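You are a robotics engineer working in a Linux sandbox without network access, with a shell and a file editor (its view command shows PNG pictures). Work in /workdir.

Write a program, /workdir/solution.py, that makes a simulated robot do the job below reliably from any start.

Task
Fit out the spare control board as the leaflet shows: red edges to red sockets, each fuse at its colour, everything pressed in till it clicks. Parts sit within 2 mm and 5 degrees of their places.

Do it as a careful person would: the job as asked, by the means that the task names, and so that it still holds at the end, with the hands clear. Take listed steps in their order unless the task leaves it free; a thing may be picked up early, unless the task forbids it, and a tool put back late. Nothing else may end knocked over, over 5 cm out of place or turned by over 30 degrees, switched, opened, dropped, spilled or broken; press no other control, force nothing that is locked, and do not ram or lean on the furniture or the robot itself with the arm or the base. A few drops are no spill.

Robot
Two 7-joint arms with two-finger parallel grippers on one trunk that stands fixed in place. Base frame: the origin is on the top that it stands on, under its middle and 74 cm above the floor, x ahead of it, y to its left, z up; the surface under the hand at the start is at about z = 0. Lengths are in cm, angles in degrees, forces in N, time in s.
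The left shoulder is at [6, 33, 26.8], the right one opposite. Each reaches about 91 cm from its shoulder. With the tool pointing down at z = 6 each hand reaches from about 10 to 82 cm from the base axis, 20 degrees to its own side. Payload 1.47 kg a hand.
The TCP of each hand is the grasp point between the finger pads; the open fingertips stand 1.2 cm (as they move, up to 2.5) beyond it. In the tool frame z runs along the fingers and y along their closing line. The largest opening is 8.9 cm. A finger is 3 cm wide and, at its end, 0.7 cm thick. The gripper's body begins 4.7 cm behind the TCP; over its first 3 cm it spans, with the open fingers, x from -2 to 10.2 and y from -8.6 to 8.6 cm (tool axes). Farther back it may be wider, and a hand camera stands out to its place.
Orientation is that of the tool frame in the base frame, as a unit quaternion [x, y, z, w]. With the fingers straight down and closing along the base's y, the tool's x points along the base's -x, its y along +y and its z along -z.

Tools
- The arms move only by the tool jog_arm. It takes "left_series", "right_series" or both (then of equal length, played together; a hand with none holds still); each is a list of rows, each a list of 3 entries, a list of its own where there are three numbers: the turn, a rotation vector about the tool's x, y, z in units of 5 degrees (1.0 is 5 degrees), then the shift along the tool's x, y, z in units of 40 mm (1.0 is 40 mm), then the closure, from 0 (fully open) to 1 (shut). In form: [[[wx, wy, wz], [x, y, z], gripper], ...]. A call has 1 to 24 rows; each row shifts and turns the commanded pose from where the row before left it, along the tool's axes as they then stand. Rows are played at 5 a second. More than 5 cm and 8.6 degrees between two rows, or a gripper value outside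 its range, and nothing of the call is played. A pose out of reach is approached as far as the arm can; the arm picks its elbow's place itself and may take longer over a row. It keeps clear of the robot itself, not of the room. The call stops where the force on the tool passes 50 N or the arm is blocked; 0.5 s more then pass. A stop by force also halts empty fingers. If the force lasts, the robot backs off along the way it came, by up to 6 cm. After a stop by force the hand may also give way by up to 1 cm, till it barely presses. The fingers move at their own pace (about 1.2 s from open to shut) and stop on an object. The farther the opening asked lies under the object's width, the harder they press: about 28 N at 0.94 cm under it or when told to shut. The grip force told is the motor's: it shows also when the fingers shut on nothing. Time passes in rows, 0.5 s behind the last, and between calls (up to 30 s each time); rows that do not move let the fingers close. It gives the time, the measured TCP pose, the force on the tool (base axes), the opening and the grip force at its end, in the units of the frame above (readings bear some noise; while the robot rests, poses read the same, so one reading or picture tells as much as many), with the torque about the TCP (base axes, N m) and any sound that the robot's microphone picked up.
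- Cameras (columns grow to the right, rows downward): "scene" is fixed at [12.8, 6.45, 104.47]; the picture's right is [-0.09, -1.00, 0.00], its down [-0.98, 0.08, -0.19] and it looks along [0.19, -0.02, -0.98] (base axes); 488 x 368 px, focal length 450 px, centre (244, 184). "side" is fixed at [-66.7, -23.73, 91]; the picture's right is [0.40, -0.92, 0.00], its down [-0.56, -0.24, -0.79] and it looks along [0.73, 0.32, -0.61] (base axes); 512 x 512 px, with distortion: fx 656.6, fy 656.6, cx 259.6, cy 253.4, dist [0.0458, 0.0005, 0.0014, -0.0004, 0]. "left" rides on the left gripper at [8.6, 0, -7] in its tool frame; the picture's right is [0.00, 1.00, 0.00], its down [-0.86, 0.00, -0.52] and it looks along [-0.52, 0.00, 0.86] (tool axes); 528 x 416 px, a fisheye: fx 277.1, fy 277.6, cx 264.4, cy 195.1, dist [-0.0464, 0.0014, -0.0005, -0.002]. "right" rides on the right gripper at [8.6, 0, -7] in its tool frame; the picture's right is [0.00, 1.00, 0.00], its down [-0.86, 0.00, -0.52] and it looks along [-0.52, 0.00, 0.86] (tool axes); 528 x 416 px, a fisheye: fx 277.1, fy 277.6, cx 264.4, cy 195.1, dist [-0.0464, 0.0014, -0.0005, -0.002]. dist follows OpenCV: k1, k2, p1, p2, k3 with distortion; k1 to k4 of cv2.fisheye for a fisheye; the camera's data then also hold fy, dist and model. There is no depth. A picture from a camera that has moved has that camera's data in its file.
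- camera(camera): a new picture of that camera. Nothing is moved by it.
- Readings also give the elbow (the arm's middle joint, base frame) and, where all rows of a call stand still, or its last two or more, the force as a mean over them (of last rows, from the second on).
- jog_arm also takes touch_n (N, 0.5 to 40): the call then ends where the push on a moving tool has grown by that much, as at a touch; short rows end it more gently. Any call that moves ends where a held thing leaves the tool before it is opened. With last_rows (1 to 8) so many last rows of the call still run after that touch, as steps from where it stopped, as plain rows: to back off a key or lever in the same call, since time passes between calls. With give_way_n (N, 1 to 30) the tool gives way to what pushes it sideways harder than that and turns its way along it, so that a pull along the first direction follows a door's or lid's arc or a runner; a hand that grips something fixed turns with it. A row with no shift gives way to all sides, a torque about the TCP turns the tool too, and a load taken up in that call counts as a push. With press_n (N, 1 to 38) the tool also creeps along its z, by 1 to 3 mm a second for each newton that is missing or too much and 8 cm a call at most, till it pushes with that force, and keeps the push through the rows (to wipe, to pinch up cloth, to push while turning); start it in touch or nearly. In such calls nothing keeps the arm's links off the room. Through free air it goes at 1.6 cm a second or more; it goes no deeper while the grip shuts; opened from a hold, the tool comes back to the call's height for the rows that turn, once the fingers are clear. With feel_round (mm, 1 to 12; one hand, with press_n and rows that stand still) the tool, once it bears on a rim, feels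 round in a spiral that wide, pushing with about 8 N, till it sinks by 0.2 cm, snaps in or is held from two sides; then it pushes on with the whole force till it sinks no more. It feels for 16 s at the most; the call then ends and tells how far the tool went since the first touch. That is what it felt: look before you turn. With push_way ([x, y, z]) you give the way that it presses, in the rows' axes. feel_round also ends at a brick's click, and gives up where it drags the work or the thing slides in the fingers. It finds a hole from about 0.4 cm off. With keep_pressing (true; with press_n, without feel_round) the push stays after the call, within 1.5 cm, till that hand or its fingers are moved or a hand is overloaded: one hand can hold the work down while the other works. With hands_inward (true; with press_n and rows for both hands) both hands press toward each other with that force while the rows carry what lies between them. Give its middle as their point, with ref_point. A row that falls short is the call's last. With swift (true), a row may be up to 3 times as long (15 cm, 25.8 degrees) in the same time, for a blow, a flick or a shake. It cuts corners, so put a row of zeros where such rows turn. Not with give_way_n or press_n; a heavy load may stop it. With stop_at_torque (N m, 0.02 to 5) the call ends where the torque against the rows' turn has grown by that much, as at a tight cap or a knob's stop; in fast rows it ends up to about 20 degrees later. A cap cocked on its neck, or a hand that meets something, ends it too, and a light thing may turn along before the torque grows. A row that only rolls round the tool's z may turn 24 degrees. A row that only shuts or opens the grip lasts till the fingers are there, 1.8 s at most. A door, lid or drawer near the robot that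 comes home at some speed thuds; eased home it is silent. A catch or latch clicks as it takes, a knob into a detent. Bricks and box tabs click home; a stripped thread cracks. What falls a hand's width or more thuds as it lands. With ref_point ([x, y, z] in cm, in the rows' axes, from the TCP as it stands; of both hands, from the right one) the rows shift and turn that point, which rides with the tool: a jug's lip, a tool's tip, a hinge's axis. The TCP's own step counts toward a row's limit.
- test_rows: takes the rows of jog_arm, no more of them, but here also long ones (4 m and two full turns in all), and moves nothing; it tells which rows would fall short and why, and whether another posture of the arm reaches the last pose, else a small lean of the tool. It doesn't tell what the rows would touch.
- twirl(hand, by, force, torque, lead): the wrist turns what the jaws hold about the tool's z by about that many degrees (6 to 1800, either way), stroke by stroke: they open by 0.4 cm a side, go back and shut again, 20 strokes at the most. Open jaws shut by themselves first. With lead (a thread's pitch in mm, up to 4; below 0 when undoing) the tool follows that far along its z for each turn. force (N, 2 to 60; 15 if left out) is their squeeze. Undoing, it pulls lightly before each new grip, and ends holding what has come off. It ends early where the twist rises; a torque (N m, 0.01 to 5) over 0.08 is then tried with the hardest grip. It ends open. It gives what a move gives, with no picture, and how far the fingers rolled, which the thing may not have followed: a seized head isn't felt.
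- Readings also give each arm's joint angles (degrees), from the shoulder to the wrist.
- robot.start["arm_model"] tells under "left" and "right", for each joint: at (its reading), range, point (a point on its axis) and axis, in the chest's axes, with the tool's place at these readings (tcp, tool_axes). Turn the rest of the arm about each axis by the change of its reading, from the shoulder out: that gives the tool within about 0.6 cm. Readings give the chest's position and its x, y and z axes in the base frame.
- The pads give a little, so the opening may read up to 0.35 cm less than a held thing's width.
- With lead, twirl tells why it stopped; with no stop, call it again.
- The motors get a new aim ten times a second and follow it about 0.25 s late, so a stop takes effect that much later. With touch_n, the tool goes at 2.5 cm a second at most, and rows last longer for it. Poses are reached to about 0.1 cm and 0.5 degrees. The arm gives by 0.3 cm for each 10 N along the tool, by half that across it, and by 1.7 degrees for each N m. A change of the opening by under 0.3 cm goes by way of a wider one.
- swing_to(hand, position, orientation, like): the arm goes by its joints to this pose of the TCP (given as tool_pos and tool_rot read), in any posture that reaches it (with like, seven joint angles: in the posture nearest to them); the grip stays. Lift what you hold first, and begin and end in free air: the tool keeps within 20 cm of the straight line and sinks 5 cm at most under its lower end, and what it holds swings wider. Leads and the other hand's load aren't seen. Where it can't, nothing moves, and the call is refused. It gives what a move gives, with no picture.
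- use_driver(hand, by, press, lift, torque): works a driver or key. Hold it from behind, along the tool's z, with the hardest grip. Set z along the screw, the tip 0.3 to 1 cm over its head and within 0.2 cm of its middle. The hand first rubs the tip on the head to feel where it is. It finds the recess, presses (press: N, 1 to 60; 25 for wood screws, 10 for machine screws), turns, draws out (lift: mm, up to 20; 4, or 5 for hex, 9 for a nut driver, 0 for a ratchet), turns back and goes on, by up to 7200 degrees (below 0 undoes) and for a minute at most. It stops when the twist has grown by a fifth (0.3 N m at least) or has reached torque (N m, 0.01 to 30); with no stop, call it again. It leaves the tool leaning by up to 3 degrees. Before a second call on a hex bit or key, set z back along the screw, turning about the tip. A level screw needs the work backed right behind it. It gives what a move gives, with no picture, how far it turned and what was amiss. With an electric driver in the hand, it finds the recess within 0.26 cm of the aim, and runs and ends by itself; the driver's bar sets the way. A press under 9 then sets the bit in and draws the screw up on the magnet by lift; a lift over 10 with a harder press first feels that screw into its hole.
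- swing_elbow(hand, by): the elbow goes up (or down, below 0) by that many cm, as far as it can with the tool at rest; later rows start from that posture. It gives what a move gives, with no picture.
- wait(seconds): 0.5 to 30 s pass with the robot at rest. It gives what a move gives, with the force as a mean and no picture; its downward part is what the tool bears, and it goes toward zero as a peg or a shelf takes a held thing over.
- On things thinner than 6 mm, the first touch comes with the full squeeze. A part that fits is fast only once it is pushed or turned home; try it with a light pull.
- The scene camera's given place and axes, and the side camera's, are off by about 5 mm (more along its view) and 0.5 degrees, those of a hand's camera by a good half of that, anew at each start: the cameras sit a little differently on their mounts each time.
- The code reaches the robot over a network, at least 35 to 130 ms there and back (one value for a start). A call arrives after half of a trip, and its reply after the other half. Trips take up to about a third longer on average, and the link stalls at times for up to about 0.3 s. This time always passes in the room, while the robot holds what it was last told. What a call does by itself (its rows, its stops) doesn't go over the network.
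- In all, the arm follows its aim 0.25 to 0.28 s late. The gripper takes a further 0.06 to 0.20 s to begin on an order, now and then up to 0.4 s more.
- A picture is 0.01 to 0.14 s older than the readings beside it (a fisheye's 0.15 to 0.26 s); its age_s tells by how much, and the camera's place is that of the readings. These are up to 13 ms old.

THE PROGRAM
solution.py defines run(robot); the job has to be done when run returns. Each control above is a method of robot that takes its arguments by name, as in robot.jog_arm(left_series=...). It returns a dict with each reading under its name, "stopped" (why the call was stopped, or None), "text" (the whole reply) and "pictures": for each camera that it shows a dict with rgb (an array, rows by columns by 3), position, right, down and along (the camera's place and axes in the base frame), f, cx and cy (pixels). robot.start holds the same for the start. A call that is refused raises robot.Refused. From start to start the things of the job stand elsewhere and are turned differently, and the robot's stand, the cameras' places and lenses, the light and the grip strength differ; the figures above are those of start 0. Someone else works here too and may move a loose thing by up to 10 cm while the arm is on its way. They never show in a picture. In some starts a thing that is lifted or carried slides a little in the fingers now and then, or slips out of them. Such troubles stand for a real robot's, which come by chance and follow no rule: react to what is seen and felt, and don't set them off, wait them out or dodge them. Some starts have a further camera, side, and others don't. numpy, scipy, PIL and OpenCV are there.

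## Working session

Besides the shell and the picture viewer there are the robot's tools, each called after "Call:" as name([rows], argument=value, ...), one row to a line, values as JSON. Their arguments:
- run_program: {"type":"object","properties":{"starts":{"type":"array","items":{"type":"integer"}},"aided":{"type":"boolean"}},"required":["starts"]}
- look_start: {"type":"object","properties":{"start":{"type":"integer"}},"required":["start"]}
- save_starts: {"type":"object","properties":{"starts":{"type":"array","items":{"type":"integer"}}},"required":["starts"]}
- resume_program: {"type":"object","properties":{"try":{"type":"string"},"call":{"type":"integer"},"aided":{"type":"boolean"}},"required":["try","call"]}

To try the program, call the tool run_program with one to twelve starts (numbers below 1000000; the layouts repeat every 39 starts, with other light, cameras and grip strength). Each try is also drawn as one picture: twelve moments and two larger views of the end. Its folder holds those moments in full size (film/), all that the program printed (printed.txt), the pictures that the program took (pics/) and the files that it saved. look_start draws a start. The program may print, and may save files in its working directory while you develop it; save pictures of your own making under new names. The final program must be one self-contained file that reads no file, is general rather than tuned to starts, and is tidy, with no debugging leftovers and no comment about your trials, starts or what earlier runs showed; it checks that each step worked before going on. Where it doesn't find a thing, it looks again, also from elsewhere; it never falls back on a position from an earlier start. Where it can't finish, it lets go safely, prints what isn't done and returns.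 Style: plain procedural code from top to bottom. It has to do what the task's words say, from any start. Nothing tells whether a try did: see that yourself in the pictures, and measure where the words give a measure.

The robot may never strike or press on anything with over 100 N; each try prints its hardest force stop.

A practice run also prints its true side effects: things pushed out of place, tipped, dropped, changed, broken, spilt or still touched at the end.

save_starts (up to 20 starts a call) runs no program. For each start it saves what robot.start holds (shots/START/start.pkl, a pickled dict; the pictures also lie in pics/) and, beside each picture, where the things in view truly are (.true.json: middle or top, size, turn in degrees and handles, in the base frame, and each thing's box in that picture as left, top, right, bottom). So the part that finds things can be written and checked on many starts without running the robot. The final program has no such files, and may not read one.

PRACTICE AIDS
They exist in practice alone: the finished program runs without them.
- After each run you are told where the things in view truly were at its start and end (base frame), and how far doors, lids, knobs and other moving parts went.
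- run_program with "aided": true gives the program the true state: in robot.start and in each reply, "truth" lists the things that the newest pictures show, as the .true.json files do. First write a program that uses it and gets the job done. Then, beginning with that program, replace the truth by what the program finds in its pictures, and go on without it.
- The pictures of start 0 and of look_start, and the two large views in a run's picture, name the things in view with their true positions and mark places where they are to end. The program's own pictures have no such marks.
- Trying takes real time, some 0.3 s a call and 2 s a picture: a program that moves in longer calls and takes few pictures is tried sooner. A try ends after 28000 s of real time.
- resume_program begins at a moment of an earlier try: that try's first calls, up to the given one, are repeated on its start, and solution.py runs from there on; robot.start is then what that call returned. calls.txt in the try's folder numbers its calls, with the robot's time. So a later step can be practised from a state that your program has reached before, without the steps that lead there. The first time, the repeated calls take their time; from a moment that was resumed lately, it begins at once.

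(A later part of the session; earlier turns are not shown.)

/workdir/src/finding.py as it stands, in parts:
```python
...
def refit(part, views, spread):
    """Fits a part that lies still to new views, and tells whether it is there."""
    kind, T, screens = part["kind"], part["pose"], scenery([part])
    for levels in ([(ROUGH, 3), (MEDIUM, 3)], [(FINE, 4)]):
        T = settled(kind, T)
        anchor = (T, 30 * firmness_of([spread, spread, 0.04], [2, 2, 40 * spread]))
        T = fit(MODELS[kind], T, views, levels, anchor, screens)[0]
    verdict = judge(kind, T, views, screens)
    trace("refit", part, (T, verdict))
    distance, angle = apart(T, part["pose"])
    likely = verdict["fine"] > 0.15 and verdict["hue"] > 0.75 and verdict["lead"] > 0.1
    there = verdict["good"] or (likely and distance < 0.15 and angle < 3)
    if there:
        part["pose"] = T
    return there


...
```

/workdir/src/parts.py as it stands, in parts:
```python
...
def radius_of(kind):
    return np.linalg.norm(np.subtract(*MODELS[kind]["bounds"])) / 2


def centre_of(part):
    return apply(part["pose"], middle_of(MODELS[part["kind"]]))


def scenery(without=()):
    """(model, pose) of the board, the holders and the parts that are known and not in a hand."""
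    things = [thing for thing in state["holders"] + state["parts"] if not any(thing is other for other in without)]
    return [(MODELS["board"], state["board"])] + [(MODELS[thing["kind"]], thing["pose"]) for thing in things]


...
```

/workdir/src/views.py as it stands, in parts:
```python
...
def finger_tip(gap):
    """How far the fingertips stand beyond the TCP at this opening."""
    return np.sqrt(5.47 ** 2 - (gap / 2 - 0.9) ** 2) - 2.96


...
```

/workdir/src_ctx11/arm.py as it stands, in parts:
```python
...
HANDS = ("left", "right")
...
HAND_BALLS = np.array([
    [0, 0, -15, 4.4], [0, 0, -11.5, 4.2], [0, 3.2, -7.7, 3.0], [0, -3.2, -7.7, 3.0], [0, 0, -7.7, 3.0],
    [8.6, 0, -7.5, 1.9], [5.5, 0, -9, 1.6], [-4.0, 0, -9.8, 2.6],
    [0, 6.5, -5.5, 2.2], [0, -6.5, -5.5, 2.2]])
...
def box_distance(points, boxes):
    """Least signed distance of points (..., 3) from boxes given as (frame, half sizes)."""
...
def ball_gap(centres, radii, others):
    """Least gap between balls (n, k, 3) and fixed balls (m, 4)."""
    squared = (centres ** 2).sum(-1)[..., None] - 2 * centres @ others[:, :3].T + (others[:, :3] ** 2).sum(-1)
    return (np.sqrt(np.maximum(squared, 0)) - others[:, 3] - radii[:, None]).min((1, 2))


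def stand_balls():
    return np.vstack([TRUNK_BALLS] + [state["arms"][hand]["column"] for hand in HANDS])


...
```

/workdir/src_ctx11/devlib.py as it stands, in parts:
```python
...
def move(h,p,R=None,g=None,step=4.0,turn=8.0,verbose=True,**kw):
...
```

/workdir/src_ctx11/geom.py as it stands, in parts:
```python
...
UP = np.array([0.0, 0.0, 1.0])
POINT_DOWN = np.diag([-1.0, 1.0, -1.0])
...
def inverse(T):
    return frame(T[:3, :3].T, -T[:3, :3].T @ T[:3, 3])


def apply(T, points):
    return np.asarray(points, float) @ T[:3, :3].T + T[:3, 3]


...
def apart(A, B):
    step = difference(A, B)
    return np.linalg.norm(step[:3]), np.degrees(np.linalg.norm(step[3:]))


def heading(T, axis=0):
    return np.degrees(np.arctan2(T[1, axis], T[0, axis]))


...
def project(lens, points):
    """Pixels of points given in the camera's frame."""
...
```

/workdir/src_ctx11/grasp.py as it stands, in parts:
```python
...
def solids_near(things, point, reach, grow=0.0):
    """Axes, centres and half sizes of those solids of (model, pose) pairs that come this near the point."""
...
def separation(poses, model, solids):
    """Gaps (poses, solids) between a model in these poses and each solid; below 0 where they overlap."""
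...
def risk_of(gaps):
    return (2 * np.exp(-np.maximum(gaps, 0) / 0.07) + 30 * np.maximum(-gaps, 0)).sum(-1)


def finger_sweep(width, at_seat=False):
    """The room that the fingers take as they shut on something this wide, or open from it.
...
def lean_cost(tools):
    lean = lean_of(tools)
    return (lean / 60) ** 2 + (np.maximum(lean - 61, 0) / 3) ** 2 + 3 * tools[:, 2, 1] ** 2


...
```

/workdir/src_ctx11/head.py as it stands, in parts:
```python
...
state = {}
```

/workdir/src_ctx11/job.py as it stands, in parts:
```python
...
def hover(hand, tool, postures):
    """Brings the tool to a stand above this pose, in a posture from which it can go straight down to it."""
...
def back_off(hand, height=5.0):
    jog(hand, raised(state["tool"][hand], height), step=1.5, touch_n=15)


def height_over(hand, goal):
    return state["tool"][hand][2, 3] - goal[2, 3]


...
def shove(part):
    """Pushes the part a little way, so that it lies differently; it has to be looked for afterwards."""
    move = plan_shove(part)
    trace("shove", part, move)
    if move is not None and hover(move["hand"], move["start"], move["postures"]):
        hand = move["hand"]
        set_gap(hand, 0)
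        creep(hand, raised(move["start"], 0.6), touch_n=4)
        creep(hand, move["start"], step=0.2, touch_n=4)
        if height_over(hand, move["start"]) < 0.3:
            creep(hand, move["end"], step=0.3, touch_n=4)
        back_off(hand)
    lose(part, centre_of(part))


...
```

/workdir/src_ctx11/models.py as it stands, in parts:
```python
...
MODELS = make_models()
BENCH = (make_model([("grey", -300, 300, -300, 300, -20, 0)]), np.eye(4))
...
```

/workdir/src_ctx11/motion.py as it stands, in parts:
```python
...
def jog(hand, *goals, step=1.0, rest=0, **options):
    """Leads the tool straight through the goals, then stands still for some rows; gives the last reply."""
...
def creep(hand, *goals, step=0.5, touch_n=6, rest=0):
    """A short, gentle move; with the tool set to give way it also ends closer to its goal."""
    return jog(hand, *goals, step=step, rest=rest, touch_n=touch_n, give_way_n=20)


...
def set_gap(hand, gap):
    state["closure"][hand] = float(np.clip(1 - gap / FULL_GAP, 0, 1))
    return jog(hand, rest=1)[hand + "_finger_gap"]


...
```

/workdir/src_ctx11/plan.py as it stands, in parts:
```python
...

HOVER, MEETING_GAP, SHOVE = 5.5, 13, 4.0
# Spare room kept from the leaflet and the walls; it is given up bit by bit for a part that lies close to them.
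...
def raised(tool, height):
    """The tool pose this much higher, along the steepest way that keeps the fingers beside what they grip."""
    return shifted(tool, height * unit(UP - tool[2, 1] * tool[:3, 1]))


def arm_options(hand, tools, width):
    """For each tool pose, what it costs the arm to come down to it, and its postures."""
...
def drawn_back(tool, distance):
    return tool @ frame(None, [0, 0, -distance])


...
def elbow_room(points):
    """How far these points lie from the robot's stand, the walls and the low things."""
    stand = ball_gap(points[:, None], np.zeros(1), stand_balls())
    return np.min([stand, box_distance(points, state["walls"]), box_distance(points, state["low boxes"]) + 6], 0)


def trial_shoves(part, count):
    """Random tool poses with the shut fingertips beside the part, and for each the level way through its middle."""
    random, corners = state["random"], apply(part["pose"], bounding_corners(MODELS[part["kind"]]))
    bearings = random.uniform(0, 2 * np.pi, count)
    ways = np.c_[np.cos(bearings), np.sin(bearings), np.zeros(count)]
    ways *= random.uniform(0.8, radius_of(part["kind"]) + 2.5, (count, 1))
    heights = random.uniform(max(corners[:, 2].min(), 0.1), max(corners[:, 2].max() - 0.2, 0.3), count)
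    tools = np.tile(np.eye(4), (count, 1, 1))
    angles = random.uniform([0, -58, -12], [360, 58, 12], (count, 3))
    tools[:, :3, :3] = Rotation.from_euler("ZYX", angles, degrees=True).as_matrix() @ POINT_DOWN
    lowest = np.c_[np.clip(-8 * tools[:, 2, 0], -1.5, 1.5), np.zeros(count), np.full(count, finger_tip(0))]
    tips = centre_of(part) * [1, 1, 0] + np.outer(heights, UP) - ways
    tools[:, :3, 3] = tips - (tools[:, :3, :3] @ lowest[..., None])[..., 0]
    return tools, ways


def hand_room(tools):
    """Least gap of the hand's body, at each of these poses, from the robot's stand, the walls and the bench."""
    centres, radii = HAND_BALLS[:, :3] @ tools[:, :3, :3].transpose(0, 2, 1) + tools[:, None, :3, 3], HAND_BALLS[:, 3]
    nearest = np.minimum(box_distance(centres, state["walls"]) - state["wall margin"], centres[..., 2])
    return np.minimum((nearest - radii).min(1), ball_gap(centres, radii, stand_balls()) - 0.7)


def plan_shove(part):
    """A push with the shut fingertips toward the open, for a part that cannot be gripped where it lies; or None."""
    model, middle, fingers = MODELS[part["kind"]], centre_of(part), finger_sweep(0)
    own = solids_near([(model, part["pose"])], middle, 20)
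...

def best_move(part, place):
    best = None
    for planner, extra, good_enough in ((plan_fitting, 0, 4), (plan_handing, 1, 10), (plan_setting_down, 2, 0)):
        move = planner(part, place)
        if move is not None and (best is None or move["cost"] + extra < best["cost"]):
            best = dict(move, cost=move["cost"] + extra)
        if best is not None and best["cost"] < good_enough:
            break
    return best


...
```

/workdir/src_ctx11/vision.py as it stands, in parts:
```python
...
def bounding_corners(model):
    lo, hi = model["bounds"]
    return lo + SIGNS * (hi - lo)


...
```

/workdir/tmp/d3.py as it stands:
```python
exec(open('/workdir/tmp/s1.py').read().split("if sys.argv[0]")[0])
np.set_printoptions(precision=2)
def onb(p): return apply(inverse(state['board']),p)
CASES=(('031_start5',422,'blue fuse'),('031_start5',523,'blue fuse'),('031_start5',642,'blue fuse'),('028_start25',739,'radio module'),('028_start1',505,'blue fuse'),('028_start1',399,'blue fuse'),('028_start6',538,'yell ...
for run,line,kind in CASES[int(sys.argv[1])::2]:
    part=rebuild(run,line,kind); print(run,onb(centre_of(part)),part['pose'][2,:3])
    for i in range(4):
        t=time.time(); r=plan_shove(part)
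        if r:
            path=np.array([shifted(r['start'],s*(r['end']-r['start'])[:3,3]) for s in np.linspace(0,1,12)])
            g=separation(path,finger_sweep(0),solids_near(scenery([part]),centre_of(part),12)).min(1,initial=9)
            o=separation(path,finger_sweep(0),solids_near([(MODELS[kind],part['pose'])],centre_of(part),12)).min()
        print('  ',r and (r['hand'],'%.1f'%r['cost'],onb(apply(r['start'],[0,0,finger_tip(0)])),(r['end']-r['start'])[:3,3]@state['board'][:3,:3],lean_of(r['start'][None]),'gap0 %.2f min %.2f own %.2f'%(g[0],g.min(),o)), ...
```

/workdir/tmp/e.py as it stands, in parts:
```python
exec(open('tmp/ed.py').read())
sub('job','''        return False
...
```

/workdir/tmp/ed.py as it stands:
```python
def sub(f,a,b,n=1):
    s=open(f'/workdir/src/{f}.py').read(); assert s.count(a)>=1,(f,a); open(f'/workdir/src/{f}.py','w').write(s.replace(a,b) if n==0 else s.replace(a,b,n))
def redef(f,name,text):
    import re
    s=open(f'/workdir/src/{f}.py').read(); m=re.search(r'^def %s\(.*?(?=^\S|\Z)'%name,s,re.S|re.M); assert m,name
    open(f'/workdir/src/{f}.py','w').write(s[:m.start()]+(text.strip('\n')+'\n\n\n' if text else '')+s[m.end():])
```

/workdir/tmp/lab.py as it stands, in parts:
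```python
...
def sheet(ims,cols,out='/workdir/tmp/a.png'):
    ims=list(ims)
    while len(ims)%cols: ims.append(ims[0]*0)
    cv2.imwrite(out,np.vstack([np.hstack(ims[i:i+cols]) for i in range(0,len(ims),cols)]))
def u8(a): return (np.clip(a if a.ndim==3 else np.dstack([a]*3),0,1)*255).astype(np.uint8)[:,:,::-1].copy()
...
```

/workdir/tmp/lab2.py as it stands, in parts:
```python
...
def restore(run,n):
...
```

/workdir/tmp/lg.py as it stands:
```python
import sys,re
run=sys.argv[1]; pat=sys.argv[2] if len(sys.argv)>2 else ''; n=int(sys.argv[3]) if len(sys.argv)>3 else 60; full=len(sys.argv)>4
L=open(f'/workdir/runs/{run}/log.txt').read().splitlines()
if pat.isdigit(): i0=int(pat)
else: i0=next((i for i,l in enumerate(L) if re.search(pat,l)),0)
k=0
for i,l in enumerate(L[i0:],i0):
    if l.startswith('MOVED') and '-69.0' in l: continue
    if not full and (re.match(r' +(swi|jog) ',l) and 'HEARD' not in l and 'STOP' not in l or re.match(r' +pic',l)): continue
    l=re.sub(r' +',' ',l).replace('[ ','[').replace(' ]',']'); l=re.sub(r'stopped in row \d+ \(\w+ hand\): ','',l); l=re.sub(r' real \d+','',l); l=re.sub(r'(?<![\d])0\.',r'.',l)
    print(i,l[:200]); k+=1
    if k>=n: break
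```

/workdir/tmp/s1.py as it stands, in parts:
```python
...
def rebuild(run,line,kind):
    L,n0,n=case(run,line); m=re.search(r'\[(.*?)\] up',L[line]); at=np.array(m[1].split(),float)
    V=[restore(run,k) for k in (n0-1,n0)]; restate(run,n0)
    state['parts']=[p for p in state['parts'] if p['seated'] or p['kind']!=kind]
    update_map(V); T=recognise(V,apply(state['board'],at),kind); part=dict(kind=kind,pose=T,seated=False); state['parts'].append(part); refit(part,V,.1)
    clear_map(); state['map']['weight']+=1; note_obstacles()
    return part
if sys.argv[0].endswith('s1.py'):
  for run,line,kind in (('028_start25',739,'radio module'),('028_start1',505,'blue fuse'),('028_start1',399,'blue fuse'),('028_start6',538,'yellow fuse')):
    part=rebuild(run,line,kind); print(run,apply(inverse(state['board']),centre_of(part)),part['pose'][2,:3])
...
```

```bash
cd /workdir && python - <<'E'
exec(open('tmp/ed.py').read())
redef('plan','trial_shoves','''def shove_ways(part, samples):
    """The first and last tool poses of shoves, and how they shift the part.

    A sample is the bearing, the run-up, the sideways offset, the height of the lowest corner and the tool's angles.
    """
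    bearings = np.radians(samples[:, 0])
    ways = np.c_[np.cos(bearings), np.sin(bearings), np.zeros(len(samples))]
    starts = np.tile(np.eye(4), (len(samples), 1, 1))
    starts[:, :3, :3] = Rotation.from_euler("ZYX", samples[:, 4:], degrees=True).as_matrix() @ POINT_DOWN
    lowest = np.outer(np.clip(-8 * starts[:, 2, 0], -1.5, 1.5), [1, 0, 0]) + finger_tip(0) * UP
    tips = centre_of(part) * [1, 1, 0] - ways * samples[:, 1:2] + np.cross(UP, ways) * samples[:, 2:3]
    starts[:, :3, 3] = tips + UP * samples[:, 3:4] - (starts[:, :3, :3] @ lowest[..., None])[..., 0]
    ends = starts.copy()
    ends[:, :3, 3] += ways * (samples[:, 1:2] + SHOVE)
    return starts, ends, SHOVE * ways
''')
redef('plan','plan_shove','''def shove_costs(part, samples):
    """Low for shoves that meet the part well, touch nothing else and leave it in the open."""
    model, middle, fingers = MODELS[part["kind"]], centre_of(part), finger_sweep(0)
    own = solids_near([(model, part["pose"])], middle, 20)
    others = solids_near([BENCH] + scenery([part]), middle, radius_of(part["kind"]) + SHOVE + 3)
    starts, ends, shifts = shove_ways(part, samples)
    costs = lean_cost(starts) - np.minimum(elbow_room(middle + shifts), 14) / 2 + 2 * samples[:, 2] ** 2
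    costs += 60 * np.maximum(0.25 - separation(starts, fingers, own).min(1), 0)
    costs += 15 * np.maximum(0.8 - np.minimum(hand_room(starts), hand_room(ends)), 0)
    pushed, depths, gaps = np.tile(part["pose"], (len(samples), 1, 1)), 0, np.inf
    for share in np.linspace(0, 1, 10):
        tools = starts + share * (ends - starts)
        pushed[:, :3, 3] = part["pose"][:3, 3] + 0.25 * UP + share * shifts
        depths = np.maximum(depths, -separation(tools, fingers, own).min(1))
        gaps = np.minimum(gaps, separation(tools, fingers, others))
        costs += 0.4 * (separation(pushed, model, others).min(1) < 0)
    return costs + 3 * risk_of(gaps) + 40 * np.maximum(0.2 - depths, 0) - 2 * np.minimum(depths, 1)


def plan_shove(part):
    """A push with the shut fingertips toward the open, for a part that cannot be gripped where it lies; or None."""
    random, heights = state["random"], apply(part["pose"], bounding_corners(MODELS[part["kind"]]))[:, 2]
    least = np.array([-180, 0.8, -0.6, max(heights.min(), 0.1), -180, -58, -12])
    most = np.array([540, radius_of(part["kind"]) + 2.5, 0.6, max(heights.max() - 0.2, 0.3), 540, 58, 12])
    samples = random.uniform(least, most, (6000, 7))
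    samples = samples[np.argsort(-np.minimum(hand_room(shove_ways(part, samples)[0]), 0.8), kind="stable")[:800]]
    for spread in (1, 0.7, 0.5, 0.3, 0.2):
        costs = shove_costs(part, samples)
        best = samples[np.argsort(costs)[:80]] if spread == 1 else samples[np.arange(80) * 8 + costs.reshape(80, 8).argmin(1)]
        steps = random.normal(0, spread * np.array([25, 0.6, 0.3, 0.1, 20, 6, 6]), (80, 8, 7))
        samples = np.clip(best[:, None] + steps * (np.arange(8) > 0)[:, None], least, most).reshape(-1, 7)
    (starts, ends, _), costs, moves = shove_ways(part, best), shove_costs(part, best), []
    for hand in HANDS:
        (first, postures), (second, _) = (arm_options(hand, tools, 0) for tools in (starts, ends))
        moves += [{"hand": hand, "cost": cost, "start": start, "end": end, "postures": found}
                  for cost, start, end, found in zip(costs + first + second, starts, ends, postures) if cost < 15]
    return min(moves, key=lambda move: move["cost"], default=None)
''')
sub('finding','''    likely = verdict["fine"] > 0.15 and verdict["hue"] > 0.75 and verdict["lead"] > 0.1
''','''    likely = verdict["fine"] > 0.15 and verdict["hue"] > 0.75 and verdict["lead"] > 0.1
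    likely |= verdict["fine"] > 0.5 and verdict["share"] > 0.65 and verdict["lead"] > -0.1
''')
E
(python tmp/d3.py 0 > tmp/o0.txt 2>&1 &  python tmp/d3.py 1 > tmp/o1.txt 2>&1; wait); cat tmp/o0.txt tmp/o1.txt | sed 's/array//g; s/  */ /g' | cut -c1-160
```

```text
031_start5 [27.46 -8.82 0.46] [-0.01 0.99 -0.15]
 None 1.0
 ('right', '5.7', ([28.14, -7.86, 1.67]), ([-0.83, -5.56, -0. ]), ([47.16]), 'gap0 0.05 min 0.05 own -0.19') 1.0
 None 1.0
 None 1.0
031_start5 [27.8 -8.82 0.26] [0. 1. 0.01]
 None 1.0
 None 1.0
 None 1.0
 None 1.0
028_start1 [27.57 -8.68 0.28] [-0. -0.98 0.18]
 None 0.9
 None 0.9
 None 0.9
 ('right', '0.6', ([ 28.15, -11.33, 1.34]), ([ 0.47, 5.74, -0. ]), ([37.32]), 'gap0 4.61 min 1.15 own -0.27') 0.9
028_start6 [ 18.03 -22.94 0.27] [-0.01 1. 0.09]
 ('right', '-3.8', ([ 18.61, -26.11, 1.3 ]), ([-1.75, 5.82, 0. ]), ([38.83]), 'gap0 9.00 min 9.00 own -0.30') 0.5
 ('right', '-3.5', ([ 18.27, -26.24, 1.19]), ([-1.87, 5.86, 0. ]), ([34.23]), 'gap0 9.00 min 9.00 own -0.29') 0.5
 ('right', '-3.8', ([ 18.16, -26.46, 1.07]), ([-1.35, 6.32, 0. ]), ([31.1]), 'gap0 9.00 min 9.00 own -0.32') 0.5
 ('right', '-3.6', ([ 17.92, -27.57, 0.74]), ([-1.74, 7.3 , 0. ]), ([17.62]), 'gap0 9.00 min 9.00 own -0.32') 0.5
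031_start5 [26.96 -9. 0.25] [-0.01 0.99 0.12]
 None 1.0
 None 1.0
 None 1.0
 None 1.0
028_start25 [ 4.1 -4.61 2.95] [-0.01 0.73 -0.69]
 ('right', '-5.4', ([ 1.8 , -0.17, 3.61]), ([ 2.73, -7.2 , 0. ]), ([21.67]), 'gap0 0.54 min 0.43 own -0.94') 3.8
 ('right', '-5.5', ([ 3.49, -0.46, 3.38]), ([ 0.55, -7.2 , 0. ]), ([7.68]), 'gap0 0.35 min 0.35 own -0.87') 3.7
 ('left', '-5.5', ([ 2.44, -0.54, 3.31]), ([ 0.52, -8.37, 0. ]), ([24.27]), 'gap0 0.74 min 0.65 own -1.11') 3.7
 ('right', '-5.7', ([ 2.99, -1.93, 3.06]), ([ 1.28, -8.01, 0. ]), ([10.76]), 'gap0 0.60 min 0.36 own -1.18') 3.7
028_start1 [ 26.6 -10.61 0.29] [0. 0.99 0.14]
 ('right', '0.2', ([ 27.57, -13.06, 1.05]), ([ 0.31, 6.18, -0. ]), ([24.21]), 'gap0 5.74 min 2.45 own -0.24') 0.8
 ('left', '0.3', ([ 28.5 , -13.48, 0.84]), ([-1.65, 7.12, -0. ]), ([24.97]), 'gap0 6.13 min 2.27 own -0.48') 0.8
 ('right', '-1.3', ([ 28.33, -13.46, 1.15]), ([-2.02, 6.19, -0. ]), ([39.95]), 'gap0 5.40 min 2.74 own -0.47') 0.8
 ('right', '-1.4', ([ 28.51, -12.74, 1.34]), ([-3.56, 4.57, -0. ]), ([41.57]), 'gap0 5.07 min 3.54 own -0.22') 0.8
```

```bash
cd /workdir && cat > tmp/d4.py <<'E'
exec(open('/workdir/tmp/s1.py').read().split("if sys.argv[0]")[0])
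np.set_printoptions(precision=1)
def onb(p): return apply(inverse(state['board']),p)
src=open('/workdir/src/plan.py').read(); a=src.index('def plan_shove'); b=src.index('def best_move')
exec(src[a:b].replace('    for hand in HANDS:\n','    D.update(best=best,costs=costs,starts=starts,ends=ends)\n    for hand in HANDS:\n').replace('        moves +=','        D[hand]=(first,second)\n        moves +='))
D={}
for run,line,kind in (('031_start5',642,'blue fuse'),('028_start1',505,'blue fuse'))[int(sys.argv[1])::2]:
    part=rebuild(run,line,kind); print(run,onb(centre_of(part)),centre_of(part),'heading',heading(state['board']))
    plan_shove(part)
    for i in np.argsort(D['costs'])[:80:5]:
        print('%.1f'%D['costs'][i],D['best'][i],'room %.1f %.1f'%(hand_room(D['starts'][i:i+1])[0],hand_room(D['ends'][i:i+1])[0]),[np.array([D[h][0][i],D[h][1][i]]) for h in HANDS])
E
(python tmp/d4.py 0 > tmp/o0.txt 2>&1 &  python tmp/d4.py 1 > tmp/o1.txt 2>&1; wait); cat tmp/o0.txt tmp/o1.txt | sed 's/array//g; s/  */ /g' | cut -c1-160
```

```text
031_start5 [27.8 -8.8 0.3] [8.5 3.2 0.3] heading -134.81998428557534
-2.6 [ 54. 2. 0.4 0.3 -156.3 -38.1 -6.6] room 0.8 1.8 [([inf, 1.9]), ([inf, inf])]
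-2.4 [410.3 2.2 0.2 0.3 -31.6 56.5 -0.8] room 1.0 2.4 [([inf, inf]), ([inf, inf])]
-2.1 [ 415.9 1.8 0.5 0.2 -139.3 -39.9 -9. ] room 1.3 1.3 [([inf, inf]), ([inf, inf])]
-1.8 [415.3 1.4 0.6 0.3 37.8 54.6 1.3] room 1.8 2.8 [([inf, 1.4]), ([inf, 0.9])]
-1.6 [406.8 1.7 0.3 0.3 393.1 54.4 11.4] room 1.6 2.6 [([inf, 0.8]), ([inf, 0.9])]
-0.8 [51.3 2.6 0.2 0.1 50. 57.4 -3.8] room 1.1 2.0 [([inf, inf]), ([inf, inf])]
1.0 [ 58.6 2.1 0.5 0.3 428.4 43.4 12. ] room 0.6 3.8 [([inf, 0.9]), ([inf, inf])]
3.7 [ 58.1 2.4 0.5 0.1 540. -37.4 5.4] room 0.5 1.8 [([inf, 1.2]), ([inf, 1.3])]
4.9 [203.5 1.4 -0.4 0.2 46. 58. -8.1] room 1.9 0.9 [([inf, inf]), ([inf, inf])]
6.6 [ 413.3 1.8 0.1 0.3 -164.6 -33.1 -4.3] room 0.2 2.8 [([inf, 0.6]), ([inf, 0.7])]
8.9 [224.2 2.7 -0.2 0.3 202.1 -44.9 -11.3] room 0.3 0.3 [([inf, inf]), ([inf, inf])]
10.2 [-126.4 2.2 -0.1 0.3 190.1 -44.4 12. ] room 0.4 0.4 [([inf, inf]), ([inf, inf])]
11.1 [216.2 2.2 -0.6 0.2 75.2 54.3 10.8] room 2.6 0.2 [([inf, inf]), ([inf, inf])]
12.6 [ 243. 2.7 -0.3 0.2 -177. -43.1 -1.1] room 0.7 0.7 [([inf, inf]), ([inf, inf])]
15.4 [ 226.5 3. 0.2 0.2 -135.3 -44.8 0.4] room 0.3 0.1 [([inf, inf]), ([inf, inf])]
21.8 [ 419.3 1.6 -0.5 0.3 -130.8 -34.1 0. ] room 0.9 2.7 [([inf, inf]), ([inf, inf])]
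028_start1 [27.6 -8.7 0.3] [8.7 3.3 0.3] heading -134.9120836698774
-3.9 [ -1. 2.7 0. 0.3 -124.3 -36.7 -2.2] room 1.0 2.1 [([inf, 1.2]), ([inf, 0.8])]
-3.7 [402.3 2.1 0.2 0.3 540. -41.1 -7. ] room 1.0 1.2 [([inf, inf]), ([inf, inf])]
-3.7 [ 12.4 3.3 -0.1 0.3 -134.7 -41.4 6.9] room 1.0 1.1 [([inf, inf]), ([inf, inf])]
-3.6 [-37.5 2.5 -0. 0.2 223.5 -28.8 -1. ] room 0.8 2.3 [([inf, 0.7]), ([inf, 0.6])]
-3.5 [418.3 2.7 -0.3 0.4 181.6 -41. 3.7] room 1.3 1.3 [([inf, inf]), ([inf, inf])]
-3.5 [ -34.4 2.3 -0.1 0.3 -157.9 -37.3 -3.9] room 1.6 2.0 [([inf, 1.1]), ([inf, 1.1])]
-3.4 [363. 2.5 -0.1 0.4 7.8 56.3 10.5] room 1.0 2.4 [([inf, 1.]), ([inf, 1.1])]
-3.4 [342. 2.9 0. 0.4 59.2 47. 3.8] room 1.0 4.2 [([inf, 1.]), ([inf, 0.6])]
-3.4 [ 421.5 3.3 0.3 0.3 -159.9 -42.2 5.9] room 1.0 1.0 [([inf, 1.3]), ([inf, 1.2])]
-3.3 [345.3 2.1 0.1 0.4 412.8 44.7 -11.5] room 0.9 2.9 [([inf, 1.8]), ([inf, inf])]
-3.3 [-9.1 2.7 0.1 0.4 63.8 47.5 -9.5] room 0.9 3.5 [([inf, 5.4]), ([inf, inf])]
-3.3 [ 62.3 2.5 -0.1 0.4 7.5 47.8 -11.9] room 0.8 3.6 [([inf, 4.2]), ([inf, 0.4])]
-3.2 [ 42.9 3.1 -0. 0.2 -30.4 57.7 -4.2] room 1.0 2.0 [([inf, 1.9]), ([inf, 1.3])]
-3.1 [74.4 2.8 -0.2 0.3 62.2 49.3 4.7] room 1.3 3.8 [([inf, 1.7]), ([inf, inf])]
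-3.1 [-15.4 3.4 0.1 0.3 437.6 58. -1.5] room 2.1 2.1 [([inf, inf]), ([inf, inf])]
-2.9 [311.9 2.3 0.2 0.3 401.4 43.9 10.5] room 1.2 3.6 [([inf, 0.5]), ([inf, 0.6])]
```

```bash
cd /workdir && cat > tmp/d5.py <<'E'
exec(open('/workdir/tmp/lab2.py').read())
run='031_start5'; ims=[]
for n in (73,87):
    v=restore(run,n)
    im=u8(v['rgb']); im=cv2.resize(im,None,fx=1.25,fy=1.25)
    a=np.radians(np.arange(0,360,6))
    for r,z,col in ((4,0,(0,0,255)),(5,0,(0,255,0)),(6,0,(255,0,0)),(5,4,(0,255,255))):
        for p in project(v['lens'],apply(inverse(v['camera']),np.c_[r*np.cos(a),r*np.sin(a),z+0*a])): cv2.circle(im,tuple(((p+.5)*1.25).astype(int)),1,col,-1)
    ims.append(im)
sheet(ims,2)
E
python tmp/d5.py
```

```text
(no output)
```

View /workdir/tmp/a.png

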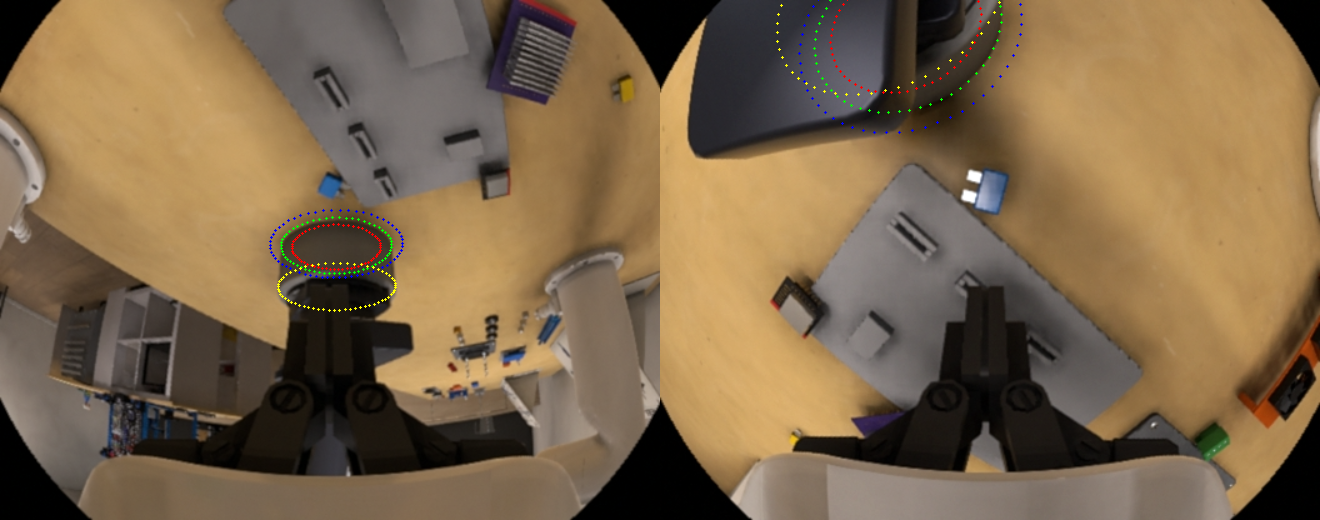

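```bash
cd /workdir && python - <<'E'
exec(open('tmp/ed.py').read())
sub('plan','HOVER, MEETING_GAP, SHOVE = 5.5, 13, 4.0','HOVER, MEETING_GAP, SHOVE, RUN_IN = 5.5, 13, 4.0, 4.0')
redef('plan','hand_room','''def hand_room(tools):
    """Least gap of the hand, at each of these poses, from the robot's stand, the walls and the bench."""
    def placed(points):
        return points @ tools[:, :3, :3].transpose(0, 2, 1) + tools[:, None, :3, 3]

    centres, radii = placed(HAND_BALLS[:, :3]), HAND_BALLS[:, 3]
    nearest = np.minimum(box_distance(centres, state["walls"]) - state["wall margin"], centres[..., 2])
    tips = ball_gap(placed(np.array([[x, 0, finger_tip(0)] for x in (-1.5, 1.5)])), np.zeros(2), stand_balls())
    return np.min([(nearest - radii).min(1), ball_gap(centres, radii, stand_balls()) - 0.7, tips + 0.6], 0)
''')
sub('plan','''    (starts, ends, _), costs, moves = shove_ways(part, best), shove_costs(part, best), []
    for hand in HANDS:
        (first, postures), (second, _) = (arm_options(hand, tools, 0) for tools in (starts, ends))
''','''    (starts, ends, _), costs, moves = shove_ways(part, best), shove_costs(part, best), []
    for hand in HANDS:
        (first, postures), (second, _) = (arm_options(hand, drawn_back(tools, RUN_IN), 0) for tools in (starts, ends))
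''')
sub('plan','''        costs = shove_costs(part, samples)
        best = samples[np.argsort(costs)[:80]] if spread == 1 else samples[np.arange(80) * 8 + costs.reshape(80, 8).argmin(1)]
        steps = random.normal(0, spread * np.array([25, 0.6, 0.3, 0.1, 20, 6, 6]), (80, 8, 7))
        samples = np.clip(best[:, None] + steps * (np.arange(8) > 0)[:, None], least, most).reshape(-1, 7)
''','''        steps = random.normal(0, spread * np.array([25, 0.6, 0.3, 0.1, 20, 6, 6]), (len(best), 8, 7))
        samples = np.clip(best[:, None] + steps * (np.arange(8) > 0)[:, None], least, most)
        best = samples[np.arange(len(best)), shove_costs(part, samples.reshape(-1, 7)).reshape(-1, 8).argmin(1)]
''')
sub('plan','''    for spread in (1, 0.7, 0.5, 0.3, 0.2):
''','''    best = samples[np.argsort(shove_costs(part, samples))[:100]]
    for spread in (1, 0.7, 0.5, 0.3, 0.2):
''')
sub('job','''    if move is not None and hover(move["hand"], move["start"], move["postures"]):
        hand = move["hand"]
        set_gap(hand, 0)
        creep(hand, raised(move["start"], 0.6), touch_n=4)
        creep(hand, move["start"], step=0.2, touch_n=4)
        if height_over(hand, move["start"]) < 0.3:
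            creep(hand, move["end"], step=0.3, touch_n=4)
        back_off(hand)
''','''    if move is not None and hover(move["hand"], drawn_back(move["start"], RUN_IN), move["postures"]):
        hand, start = move["hand"], move["start"]
        set_gap(hand, 0)
        creep(hand, drawn_back(start, RUN_IN), drawn_back(start, 0.6), touch_n=4)
        if apart(state["tool"][hand], start)[0] < 1:
            creep(hand, start, step=0.2, touch_n=4)
        if apart(state["tool"][hand], start)[0] < 0.4:
            creep(hand, move["end"], step=0.3, touch_n=4)
        jog(hand, drawn_back(state["tool"][hand], RUN_IN), touch_n=10)
        back_off(hand)
''')
E
sed -i "s/r and (r\['hand'\],'%.1f'%r\['cost'\]/r and (r['hand'],'%.1f'%r['cost'],'%.1f'%hand_room(r['start'][None])[0]/" tmp/d3.py
(python tmp/d3.py 0 > tmp/o0.txt 2>&1 &  python tmp/d3.py 1 > tmp/o1.txt 2>&1; wait); cat tmp/o0.txt tmp/o1.txt | sed 's/array//g; s/  */ /g' | cut -c1-160
```

```text
031_start5 [27.46 -8.82 0.46] [-0.01 0.99 -0.15]
 ('left', '-1.8', '0.8', ([30.21, -8.73, 1.78]), ([-5.28, -2.21, -0. ]), ([52.53]), 'gap0 0.33 min 0.33 own -0.19') 1.9
 ('right', '-2.4', '0.8', ([30.33, -8.62, 1.6 ]), ([-5.75, -0.05, -0. ]), ([41.45]), 'gap0 0.48 min 0.45 own -0.19') 2.1
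 ('right', '-2.3', '1.1', ([29.79, -9.17, 1.66]), ([-6.06, -1.16, -0. ]), ([51.89]), 'gap0 0.22 min 0.22 own -0.29') 2.0
 ('right', '-1.9', '0.9', ([29.97, -9.4 , 1.73]), ([-6.13, -1.37, -0. ]), ([51.98]), 'gap0 0.41 min 0.41 own -0.21') 2.0
031_start5 [27.8 -8.82 0.26] [0. 1. 0.01]
 ('right', '-1.0', '0.9', ([30.29, -8.78, 1.51]), ([-5.55, -0.93, -0. ]), ([56.53]), 'gap0 0.41 min 0.41 own -0.29') 2.1
 ('right', '-1.1', '0.8', ([30.07, -9.54, 1.5 ]), ([-6.12, -0.33, -0. ]), ([53.02]), 'gap0 0.28 min 0.28 own -0.27') 2.0
 ('right', '-1.5', '0.8', ([30.26, -8.8 , 1.54]), ([-5.54, -0.68, -0. ]), ([55.25]), 'gap0 0.37 min 0.37 own -0.24') 2.3
 ('right', '-1.0', '0.8', ([30.29, -8.8 , 1.43]), ([-5.51, -0.48, -0. ]), ([51.25]), 'gap0 0.45 min 0.45 own -0.30') 2.1
028_start1 [27.57 -8.68 0.28] [-0. -0.98 0.18]
 ('right', '-2.9', '1.1', ([ 28.98, -10.94, 1.33]), ([-2.33, 5.13, -0. ]), ([47.3]), 'gap0 5.24 min 1.12 own -0.40') 2.0
 ('left', '-3.0', '0.8', ([ 29.07, -10.86, 1.3 ]), ([-2.39, 4.94, -0. ]), ([38.73]), 'gap0 4.92 min 1.49 own -0.24') 1.9
 ('right', '-3.1', '0.9', ([ 29.08, -10.86, 1.33]), ([-2.97, 4.76, -0. ]), ([45.99]), 'gap0 5.03 min 1.49 own -0.36') 1.9
 ('right', '-2.9', '0.8', ([ 28.8 , -12.46, 1.17]), ([-0.78, 7.13, -0. ]), ([35.39]), 'gap0 5.55 min 0.87 own -0.36') 2.0
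028_start6 [ 18.03 -22.94 0.27] [-0.01 1. 0.09]
 ('left', '-4.0', '2.9', ([ 18.19, -27.31, 1.15]), ([-1.61, 7.23, 0. ]), ([32.93]), 'gap0 9.00 min 9.00 own -0.29') 1.0
 ('right', '-3.8', '1.7', ([ 18.47, -26.78, 1.2 ]), ([-1.1 , 6.59, 0. ]), ([36.33]), 'gap0 9.00 min 9.00 own -0.28') 1.0
 ('left', '-3.8', '1.3', ([ 17.55, -26.59, 1.32]), ([0.33, 6.52, 0. ]), ([40.89]), 'gap0 9.00 min 9.00 own -0.25') 1.1
 ('left', '-4.2', '2.4', ([ 18.59, -27.67, 1.18]), ([-2.07, 7.43, 0. ]), ([35.43]), 'gap0 9.00 min 9.00 own -0.29') 1.0
031_start5 [26.96 -9. 0.25] [-0.01 0.99 0.12]
 ('left', '-3.4', '0.8', ([29.65, -9.23, 1.4 ]), ([-5.7 , -0.63, -0. ]), ([46.58]), 'gap0 0.40 min 0.40 own -0.28') 1.9
 ('right', '-3.1', '1.0', ([29.51, -9.23, 1.44]), ([-5.63, -0.98, -0. ]), ([49.36]), 'gap0 0.33 min 0.33 own -0.35') 2.1
 ('left', '-3.2', '0.8', ([29.79, -9.08, 1.45]), ([-5.77, -0.63, -0. ]), ([46.63]), 'gap0 0.48 min 0.48 own -0.24') 2.1
 ('right', '-3.1', '1.0', ([29.5 , -9.09, 1.48]), ([-5.48, -0.64, -0. ]), ([46.26]), 'gap0 0.50 min 0.50 own -0.21') 2.1
028_start25 [ 4.1 -4.61 2.95] [-0.01 0.73 -0.69]
 ('right', '-5.4', '6.7', ([ 2.64, -1.02, 3.69]), ([ 0.46, -7.07, 0. ]), ([30.39]), 'gap0 0.81 min 0.65 own -0.94') 7.8
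 ('left', '-5.9', '7.9', ([ 2.62, -1.58, 3.25]), ([ 0.79, -7.82, 0. ]), ([19.02]), 'gap0 0.78 min 0.56 own -1.00') 8.1
 ('left', '-5.9', '8.3', ([ 3. , -0.82, 3.38]), ([-0.46, -8.37, 0. ]), ([18.1]), 'gap0 0.49 min 0.49 own -1.00') 7.8
 ('right', '-5.9', '8.1', ([ 2.67, -1.41, 3.02]), ([ 0.88, -8.34, 0. ]), ([11.7]), 'gap0 0.62 min 0.51 own -1.17') 7.9
028_start1 [ 26.6 -10.61 0.29] [0. 0.99 0.14]
 ('right', '-3.3', '1.0', ([ 28.31, -12.83, 1.12]), ([-2.28, 5.38, -0. ]), ([37.87]), 'gap0 5.30 min 2.86 own -0.46') 1.8
 ('left', '-3.3', '0.9', ([29.32, -9.72, 1.45]), ([-5.18, -3.42, 0. ]), ([49.75]), 'gap0 4.73 min 2.12 own -0.38') 1.6
 ('left', '-3.3', '0.9', ([ 28.84, -12.66, 1.34]), ([-3.79, 4.7 , -0. ]), ([44.38]), 'gap0 5.22 min 3.23 own -0.41') 1.7
 ('right', '-3.2', '1.0', ([ 28.74, -13.46, 1.23]), ([-2.54, 6.2 , -0. ]), ([39.63]), 'gap0 5.83 min 2.75 own -0.42') 1.6
```

```bash
cd /workdir && python tmp/lg.py 031_start12 'PLAN extruder' 400 | grep "PLAN\|TRAVEL\|SHOVE\|MISHAP\|SEATED\|STOP" | grep -v "STOP touch" | cut -c1-200 | awk '{c[$2]++; if($2!="TRAVEL" || c[$2]<5) print}' | head -24; echo; python tmp/lg.py 031_start25 0 245 | grep -v "refit" | cut -c1-150 | head -24
```

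```text
282 PLAN extruder driver [-18.58 -5.54 .74] up [-.98 .01 -.19] [err 4,7,3 tilt 101/100] down left cost 10.67 grip 0,1 bite .57 tip [-.85 . 1.27] lean 54 -> -25 to [-36.8 2.2 2.19]
303  jog l t 387.2 [-19.59 -4.03 5.96] lean 55 gap 2.8 F [.8, 1.8, .8] STOP the arm was blocked (hand on the robot's body)
370 PLAN extruder driver [-18.59 -5.57 .75] up [-.98 . -.18] [err 3,5,4 tilt 100/100] down left cost 11.37 grip 0,1 bite .57 tip [-.88 . 1.28] lean 55 -> -25 to [-38. 14.2 2.18]
387  jog l t 488.9 [-19.64 -4.02 7.79] lean 55 gap 2.77 F [.4, 1.5, -.8] STOP the arm was blocked (hand on the robot's body)
388  jog l t 490.0 [-19.66 -3.9 8.48] lean 55 gap 2.77 F [.5, .7, .6] STOP the arm was blocked (hand on the robot's body)
412 PLAN extruder driver [-18.58 -5.56 .74] up [-.99 . -.17] [err 4,5,3 tilt 100/100] down left cost 12.16 grip 0,1 bite .58 tip [-.87 . 1.28] lean 56 -> -24 to [-38. 16.6 2.18]
447 PLAN extruder driver [-38.04 16.63 1.14] up [. -. -1.] [err -4,13,-146 tilt 180/178] down left cost 11.63 grip 0,0 bite .68 tip [. -.53 1.09] lean -35 -> 55 to [-37.5 13.37 1.02]
472 PLAN extruder driver [-36.89 14.11 1.05] up [-.01 -1. -.] [err -18,-19,-145 tilt 90/90] HAND left cost 4.15 grip 0,0 bite .52 tip [. .55 -.33] lean 5 | right cost 1.22 grip 1,0 bite .54 tip [. -.2
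499  jog r t 627.7 [20.65 -1.71 15.74] lean 46 gap 2.12 F [-.5, -1.3, -.6] STOP the arm was blocked (arm near the robot's body)
517 PLAN extruder driver [36.35 .98 1.09] up [-. -1. -.06] [err -3,5,-173 tilt 93/94] HAND left cost 4.57 grip 0,0 bite .47 tip [. .25 -.27] lean -12 | right cost 1.35 grip 1,0 bite .55 tip [. -.27 1.
543  TRAVEL right refused [1. -15. 1. 125. . 70. 160.] [20.8 5.49 4.09] [4. 20. -14. 127. 41. 105. 44.] [7.75 -4.15 4.07]
557 PLAN extruder driver [38.85 9.42 1.1] up [-. -1. -.] [err -14,9,-141 tilt 90/94] HAND left cost 5.21 grip 0,0 bite .55 tip [. .68 -.35] lean 0 | right cost 1.77 grip 1,0 bite .53 tip [. -.65 1.94]
576  TRAVEL right refused [1. -15. 1. 125. . 70. 160.] [20.8 5.49 4.09] [20. 62. 28. 142. -45. -84. -18.] [-2.9 6.91 2.44]
589 PLAN extruder driver [-33.29 -11.01 1.23] up [-. -1. -.02] [err -15,-11,-138 tilt 91/92] down left cost 10.08 grip 0,0 bite 1.27 tip [. .23 1.47] lean 14 -> 15 to [24.77 13.18 1.02]
608 PLAN extruder driver [-32.88 -11.11 .97] up [. -.97 -.25] [err -5,9,-4 tilt 104/105] down left cost 13.43 grip 0,0 bite 1.25 tip [. .01 1.76] lean 11 -> 25 to [-39.7 -8.37 1.02]
637 PLAN extruder driver [-39.23 -7.35 1.07] up [-. -1. -.] [err -10,-6,-124 tilt 90/93] HAND left cost 5.74 grip 0,0 bite .52 tip [. .46 -.32] lean -5 | right cost 1.94 grip 1,0 bite .54 tip [. -.38 
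758 PLAN extruder driver [30.45 17.74 1.03] up [-. . 1.] [err -5,20,-8 tilt 0/0] FIT right cost 1.65 grip 1,0 bite .54 tip [. .19 1.7] lean -5 -> -5 to [2.7 2.5 1.8]
791 SEATED? extruder driver [2.72 2.58 2.89] up [.01 -.02 1.] [err 4,12,-2 tilt 1/0] sh .91 fi .63 hue .93 lead .34 g 160 GOOD
808 PLAN red fuse [16.37 -8.67 .26] up [.01 .99 .13] [err 0,-1,-5 tilt 83/90] down right cost 13.96 grip 1,0 bite .23 tip [. 1.15 .01] lean 48 -> 55 to [32. 16.18 .25]
832 PLAN red fuse [32.92 16.66 .41] up [.01 1. .] [err 13,3,-130 tilt 90/97] HAND right cost 4.31 grip 1,0 bite .36 tip [. -.12 -.5] lean -1 | left cost 1.40 grip 1,1 bite .44 tip [-.86 . 1.67] lean -
887  jog l t 1099.8 [6.08 -.78 5.77] lean 15 gap .52 F [-.7, .0, 1.4] STOP it sank and bears again, or is held from two sides HEARD snap
892 SEATED? red fuse [6.29 -.8 2.65] up [-.03 -. 1.] [err 1,4,4 tilt 2/2] sh .80 fi .41 hue .95 lead .00 g 86 GOOD
895 PLAN blue fuse [32.74 -10.13 .26] up [. -1. -.] [err -3,4,-6 tilt 90/90] down left cost 10.89 grip 1,0 bite .27 tip [. -.13 1.88] lean 7 -> 7 to [27.48 16.14 .25]
917 PLAN blue fuse [27.98 15.36 .25] up [. -1. -.] [err -12,3,-146 tilt 90/90] HAND left cost 8.14 grip 1,0 bite .16 tip [. -.02 -.72] lean 5 | right cost 1.39 grip 1,1 bite .47 tip [-.12 . 1.44] lean

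4 board score .65 [.41, .37]
42 calibrated tips ['left', 'right'] {'left': array([.18, .03, -.24, -.12, .61, -.35]), 'right': array([.18, -.16, .24, -.17, -.42, -.05])} [27.29 9.5
43 holder score .64 [.55, .76, .61, .56] [-23.17 11.6 .01] {'left': array([.18, .03, -.24, -.12, .61, -.35]), 'right': array([.18, -.16, .24, -.17, -.
44 holder score .56 [.13, .12, .11, .13] [23.6 8.76 .03] {'left': array([.18, .03, -.24, -.12, .61, -.35]), 'right': array([.18, -.16, .24, -.17, -.42
50  identify at [1.6 15.8 .72] [14.1 . .4 . 7. . .8 . .] fan bridge [.27 14.57 3.11] up [.02 -.89 -.46] [err -8,-61,109 tilt 118/0] sh .55 fi .21 hue 
51  identify at [-.8 15.8 .72] [13. . .5 . 6.7 . . . .] fan bridge [.39 15.27 2.04] up [. -.02 1.] [err 4,8,2 tilt 1/0] sh .90 fi .72 hue .87 lead .00
57  identify at [22. 9.8 1.33] [6.7 . . . . 5.5 . . .] host module [23.83 9.08 1.85] up [.05 -.02 1.] [err 9,9,1 tilt 3/3] sh .77 fi .63 hue .89 lead 
58  identify at [22. 8.2 1.33] [7.3 . . . . 5.9 . . .] host module [23.83 9.08 1.85] up [.05 -.02 1.] [err 9,9,1 tilt 3/3] sh .77 fi .63 hue .89 lead 
59  identify at [26.8 8.2 1.33] [1.6 . . . . .1 .8 . .] red fuse [26.54 8.64 1.41] up [-.26 -.35 -.9] sh .54 fi .07 hue .64 lead .00 g 32 bad
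66  identify at [-33.2 3.4 .71] [6.3 3. .3 . .5 .7 . . .] axis driver [-33.08 3.66 1.07] up [.04 .03 1.] [err 4,8,-4 tilt 3/0] sh .93 fi .77 hue .93 l
68  identify at [-34.4 2.2 .71] [1.4 .1 .4 . .6 . . . .] extruder driver [-33.54 3.2 .85] up [.68 -.7 -.23] [err -41,-38,-26 tilt 103/0] sh .70 fi .30
77  identify at [1.6 -15. .73] [5.6 2.4 . . .4 1.4 .4 . .] axis driver [1.45 -14.95 1.11] up [.01 . 1.] [err 3,-2,-3 tilt 0/0] sh .93 fi .70 hue .94 l
78  identify at [1.6 -15. .73] [5.6 2.4 . . .4 1.4 .4 . .] host module [1.09 -15.23 1.05] up [-.75 -.23 -.62] sh .16 fi -.29 hue .72 lead -.01 g 115 b
80  identify at [-.8 -19.4 .73] [3.6 . . . .6 . 2.4 . .] red fuse [-.57 -19.67 .29] up [-.04 -1. .03] [err 6,0,-5 tilt 88/90] sh .95 fi .71 hue .95 le
81  identify at [-.8 -19.4 .73] [3.6 . . . .6 . 2.4 . .] radio module [-.72 -19.03 .86] up [.96 -.23 .16] sh .29 fi .18 hue .77 lead .40 g 106 bad
83  identify at [8. -14.2 .74] [3.5 . 2.8 . .2 . . . 2.8] extruder driver [8.03 -14.06 -.2] up [.98 -.1 .17] sh .70 fi .26 hue .91 lead .04 g 200 GOOD
84  identify at [8. -14.2 .74] [3.5 . 2.8 . .2 . . . 2.8] yellow fuse [8.13 -14.04 .28] up [-.02 1. -.03] [err 6,6,-6 tilt 92/90] sh .92 fi .79 hue .9
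94  identify at [-26.4 7.8 1.31] [4. 3. . . . .7 . . .] axis driver [-26.43 8.12 1.7] up [-.03 . 1.] [err 3,3,-1 tilt 2/0] sh .90 fi .70 hue .94 lead 
105  identify at [-10.8 15.8 .71] [5.1 2.4 . . .3 1.2 .2 . .] axis driver [-11.06 15.77 1.11] up [-. .02 1.] [err 5,0,-1 tilt 1/0] sh .94 fi .79 hue .
106  identify at [-10.8 15.8 .71] [5.1 2.4 . . .3 1.2 .2 . .] host module [-10.61 22.44 3.12] up [.05 .93 -.35] sh .14 fi -.09 hue .13 lead .02 g 48 b
125 holder score .61 [.44, .5, .46, .44] [-23.15 11.6 .01] {'left': array([.18, .03, -.24, -.12, .61, -.35]), 'right': array([.18, -.16, .24, -.17, -.
126 holder score .56 [.36, .36, .36, .39] [23.62 8.77 .03] {'left': array([.18, .03, -.24, -.12, .61, -.35]), 'right': array([.18, -.16, .24, -.17, -.
132  identify at [22.4 7.8 1.33] [7.4 . . . . 6.1 . . .] host module [23.84 9.06 1.82] up [.05 -.01 1.] [err 10,7,-2 tilt 3/3] sh .82 fi .66 hue .89 l
133  identify at [22. 9.4 1.33] [7.4 . . . . 6. . . .] host module [23.84 9.06 1.82] up [.05 -.01 1.] [err 10,7,-2 tilt 3/3] sh .82 fi .66 hue .89 lea
```

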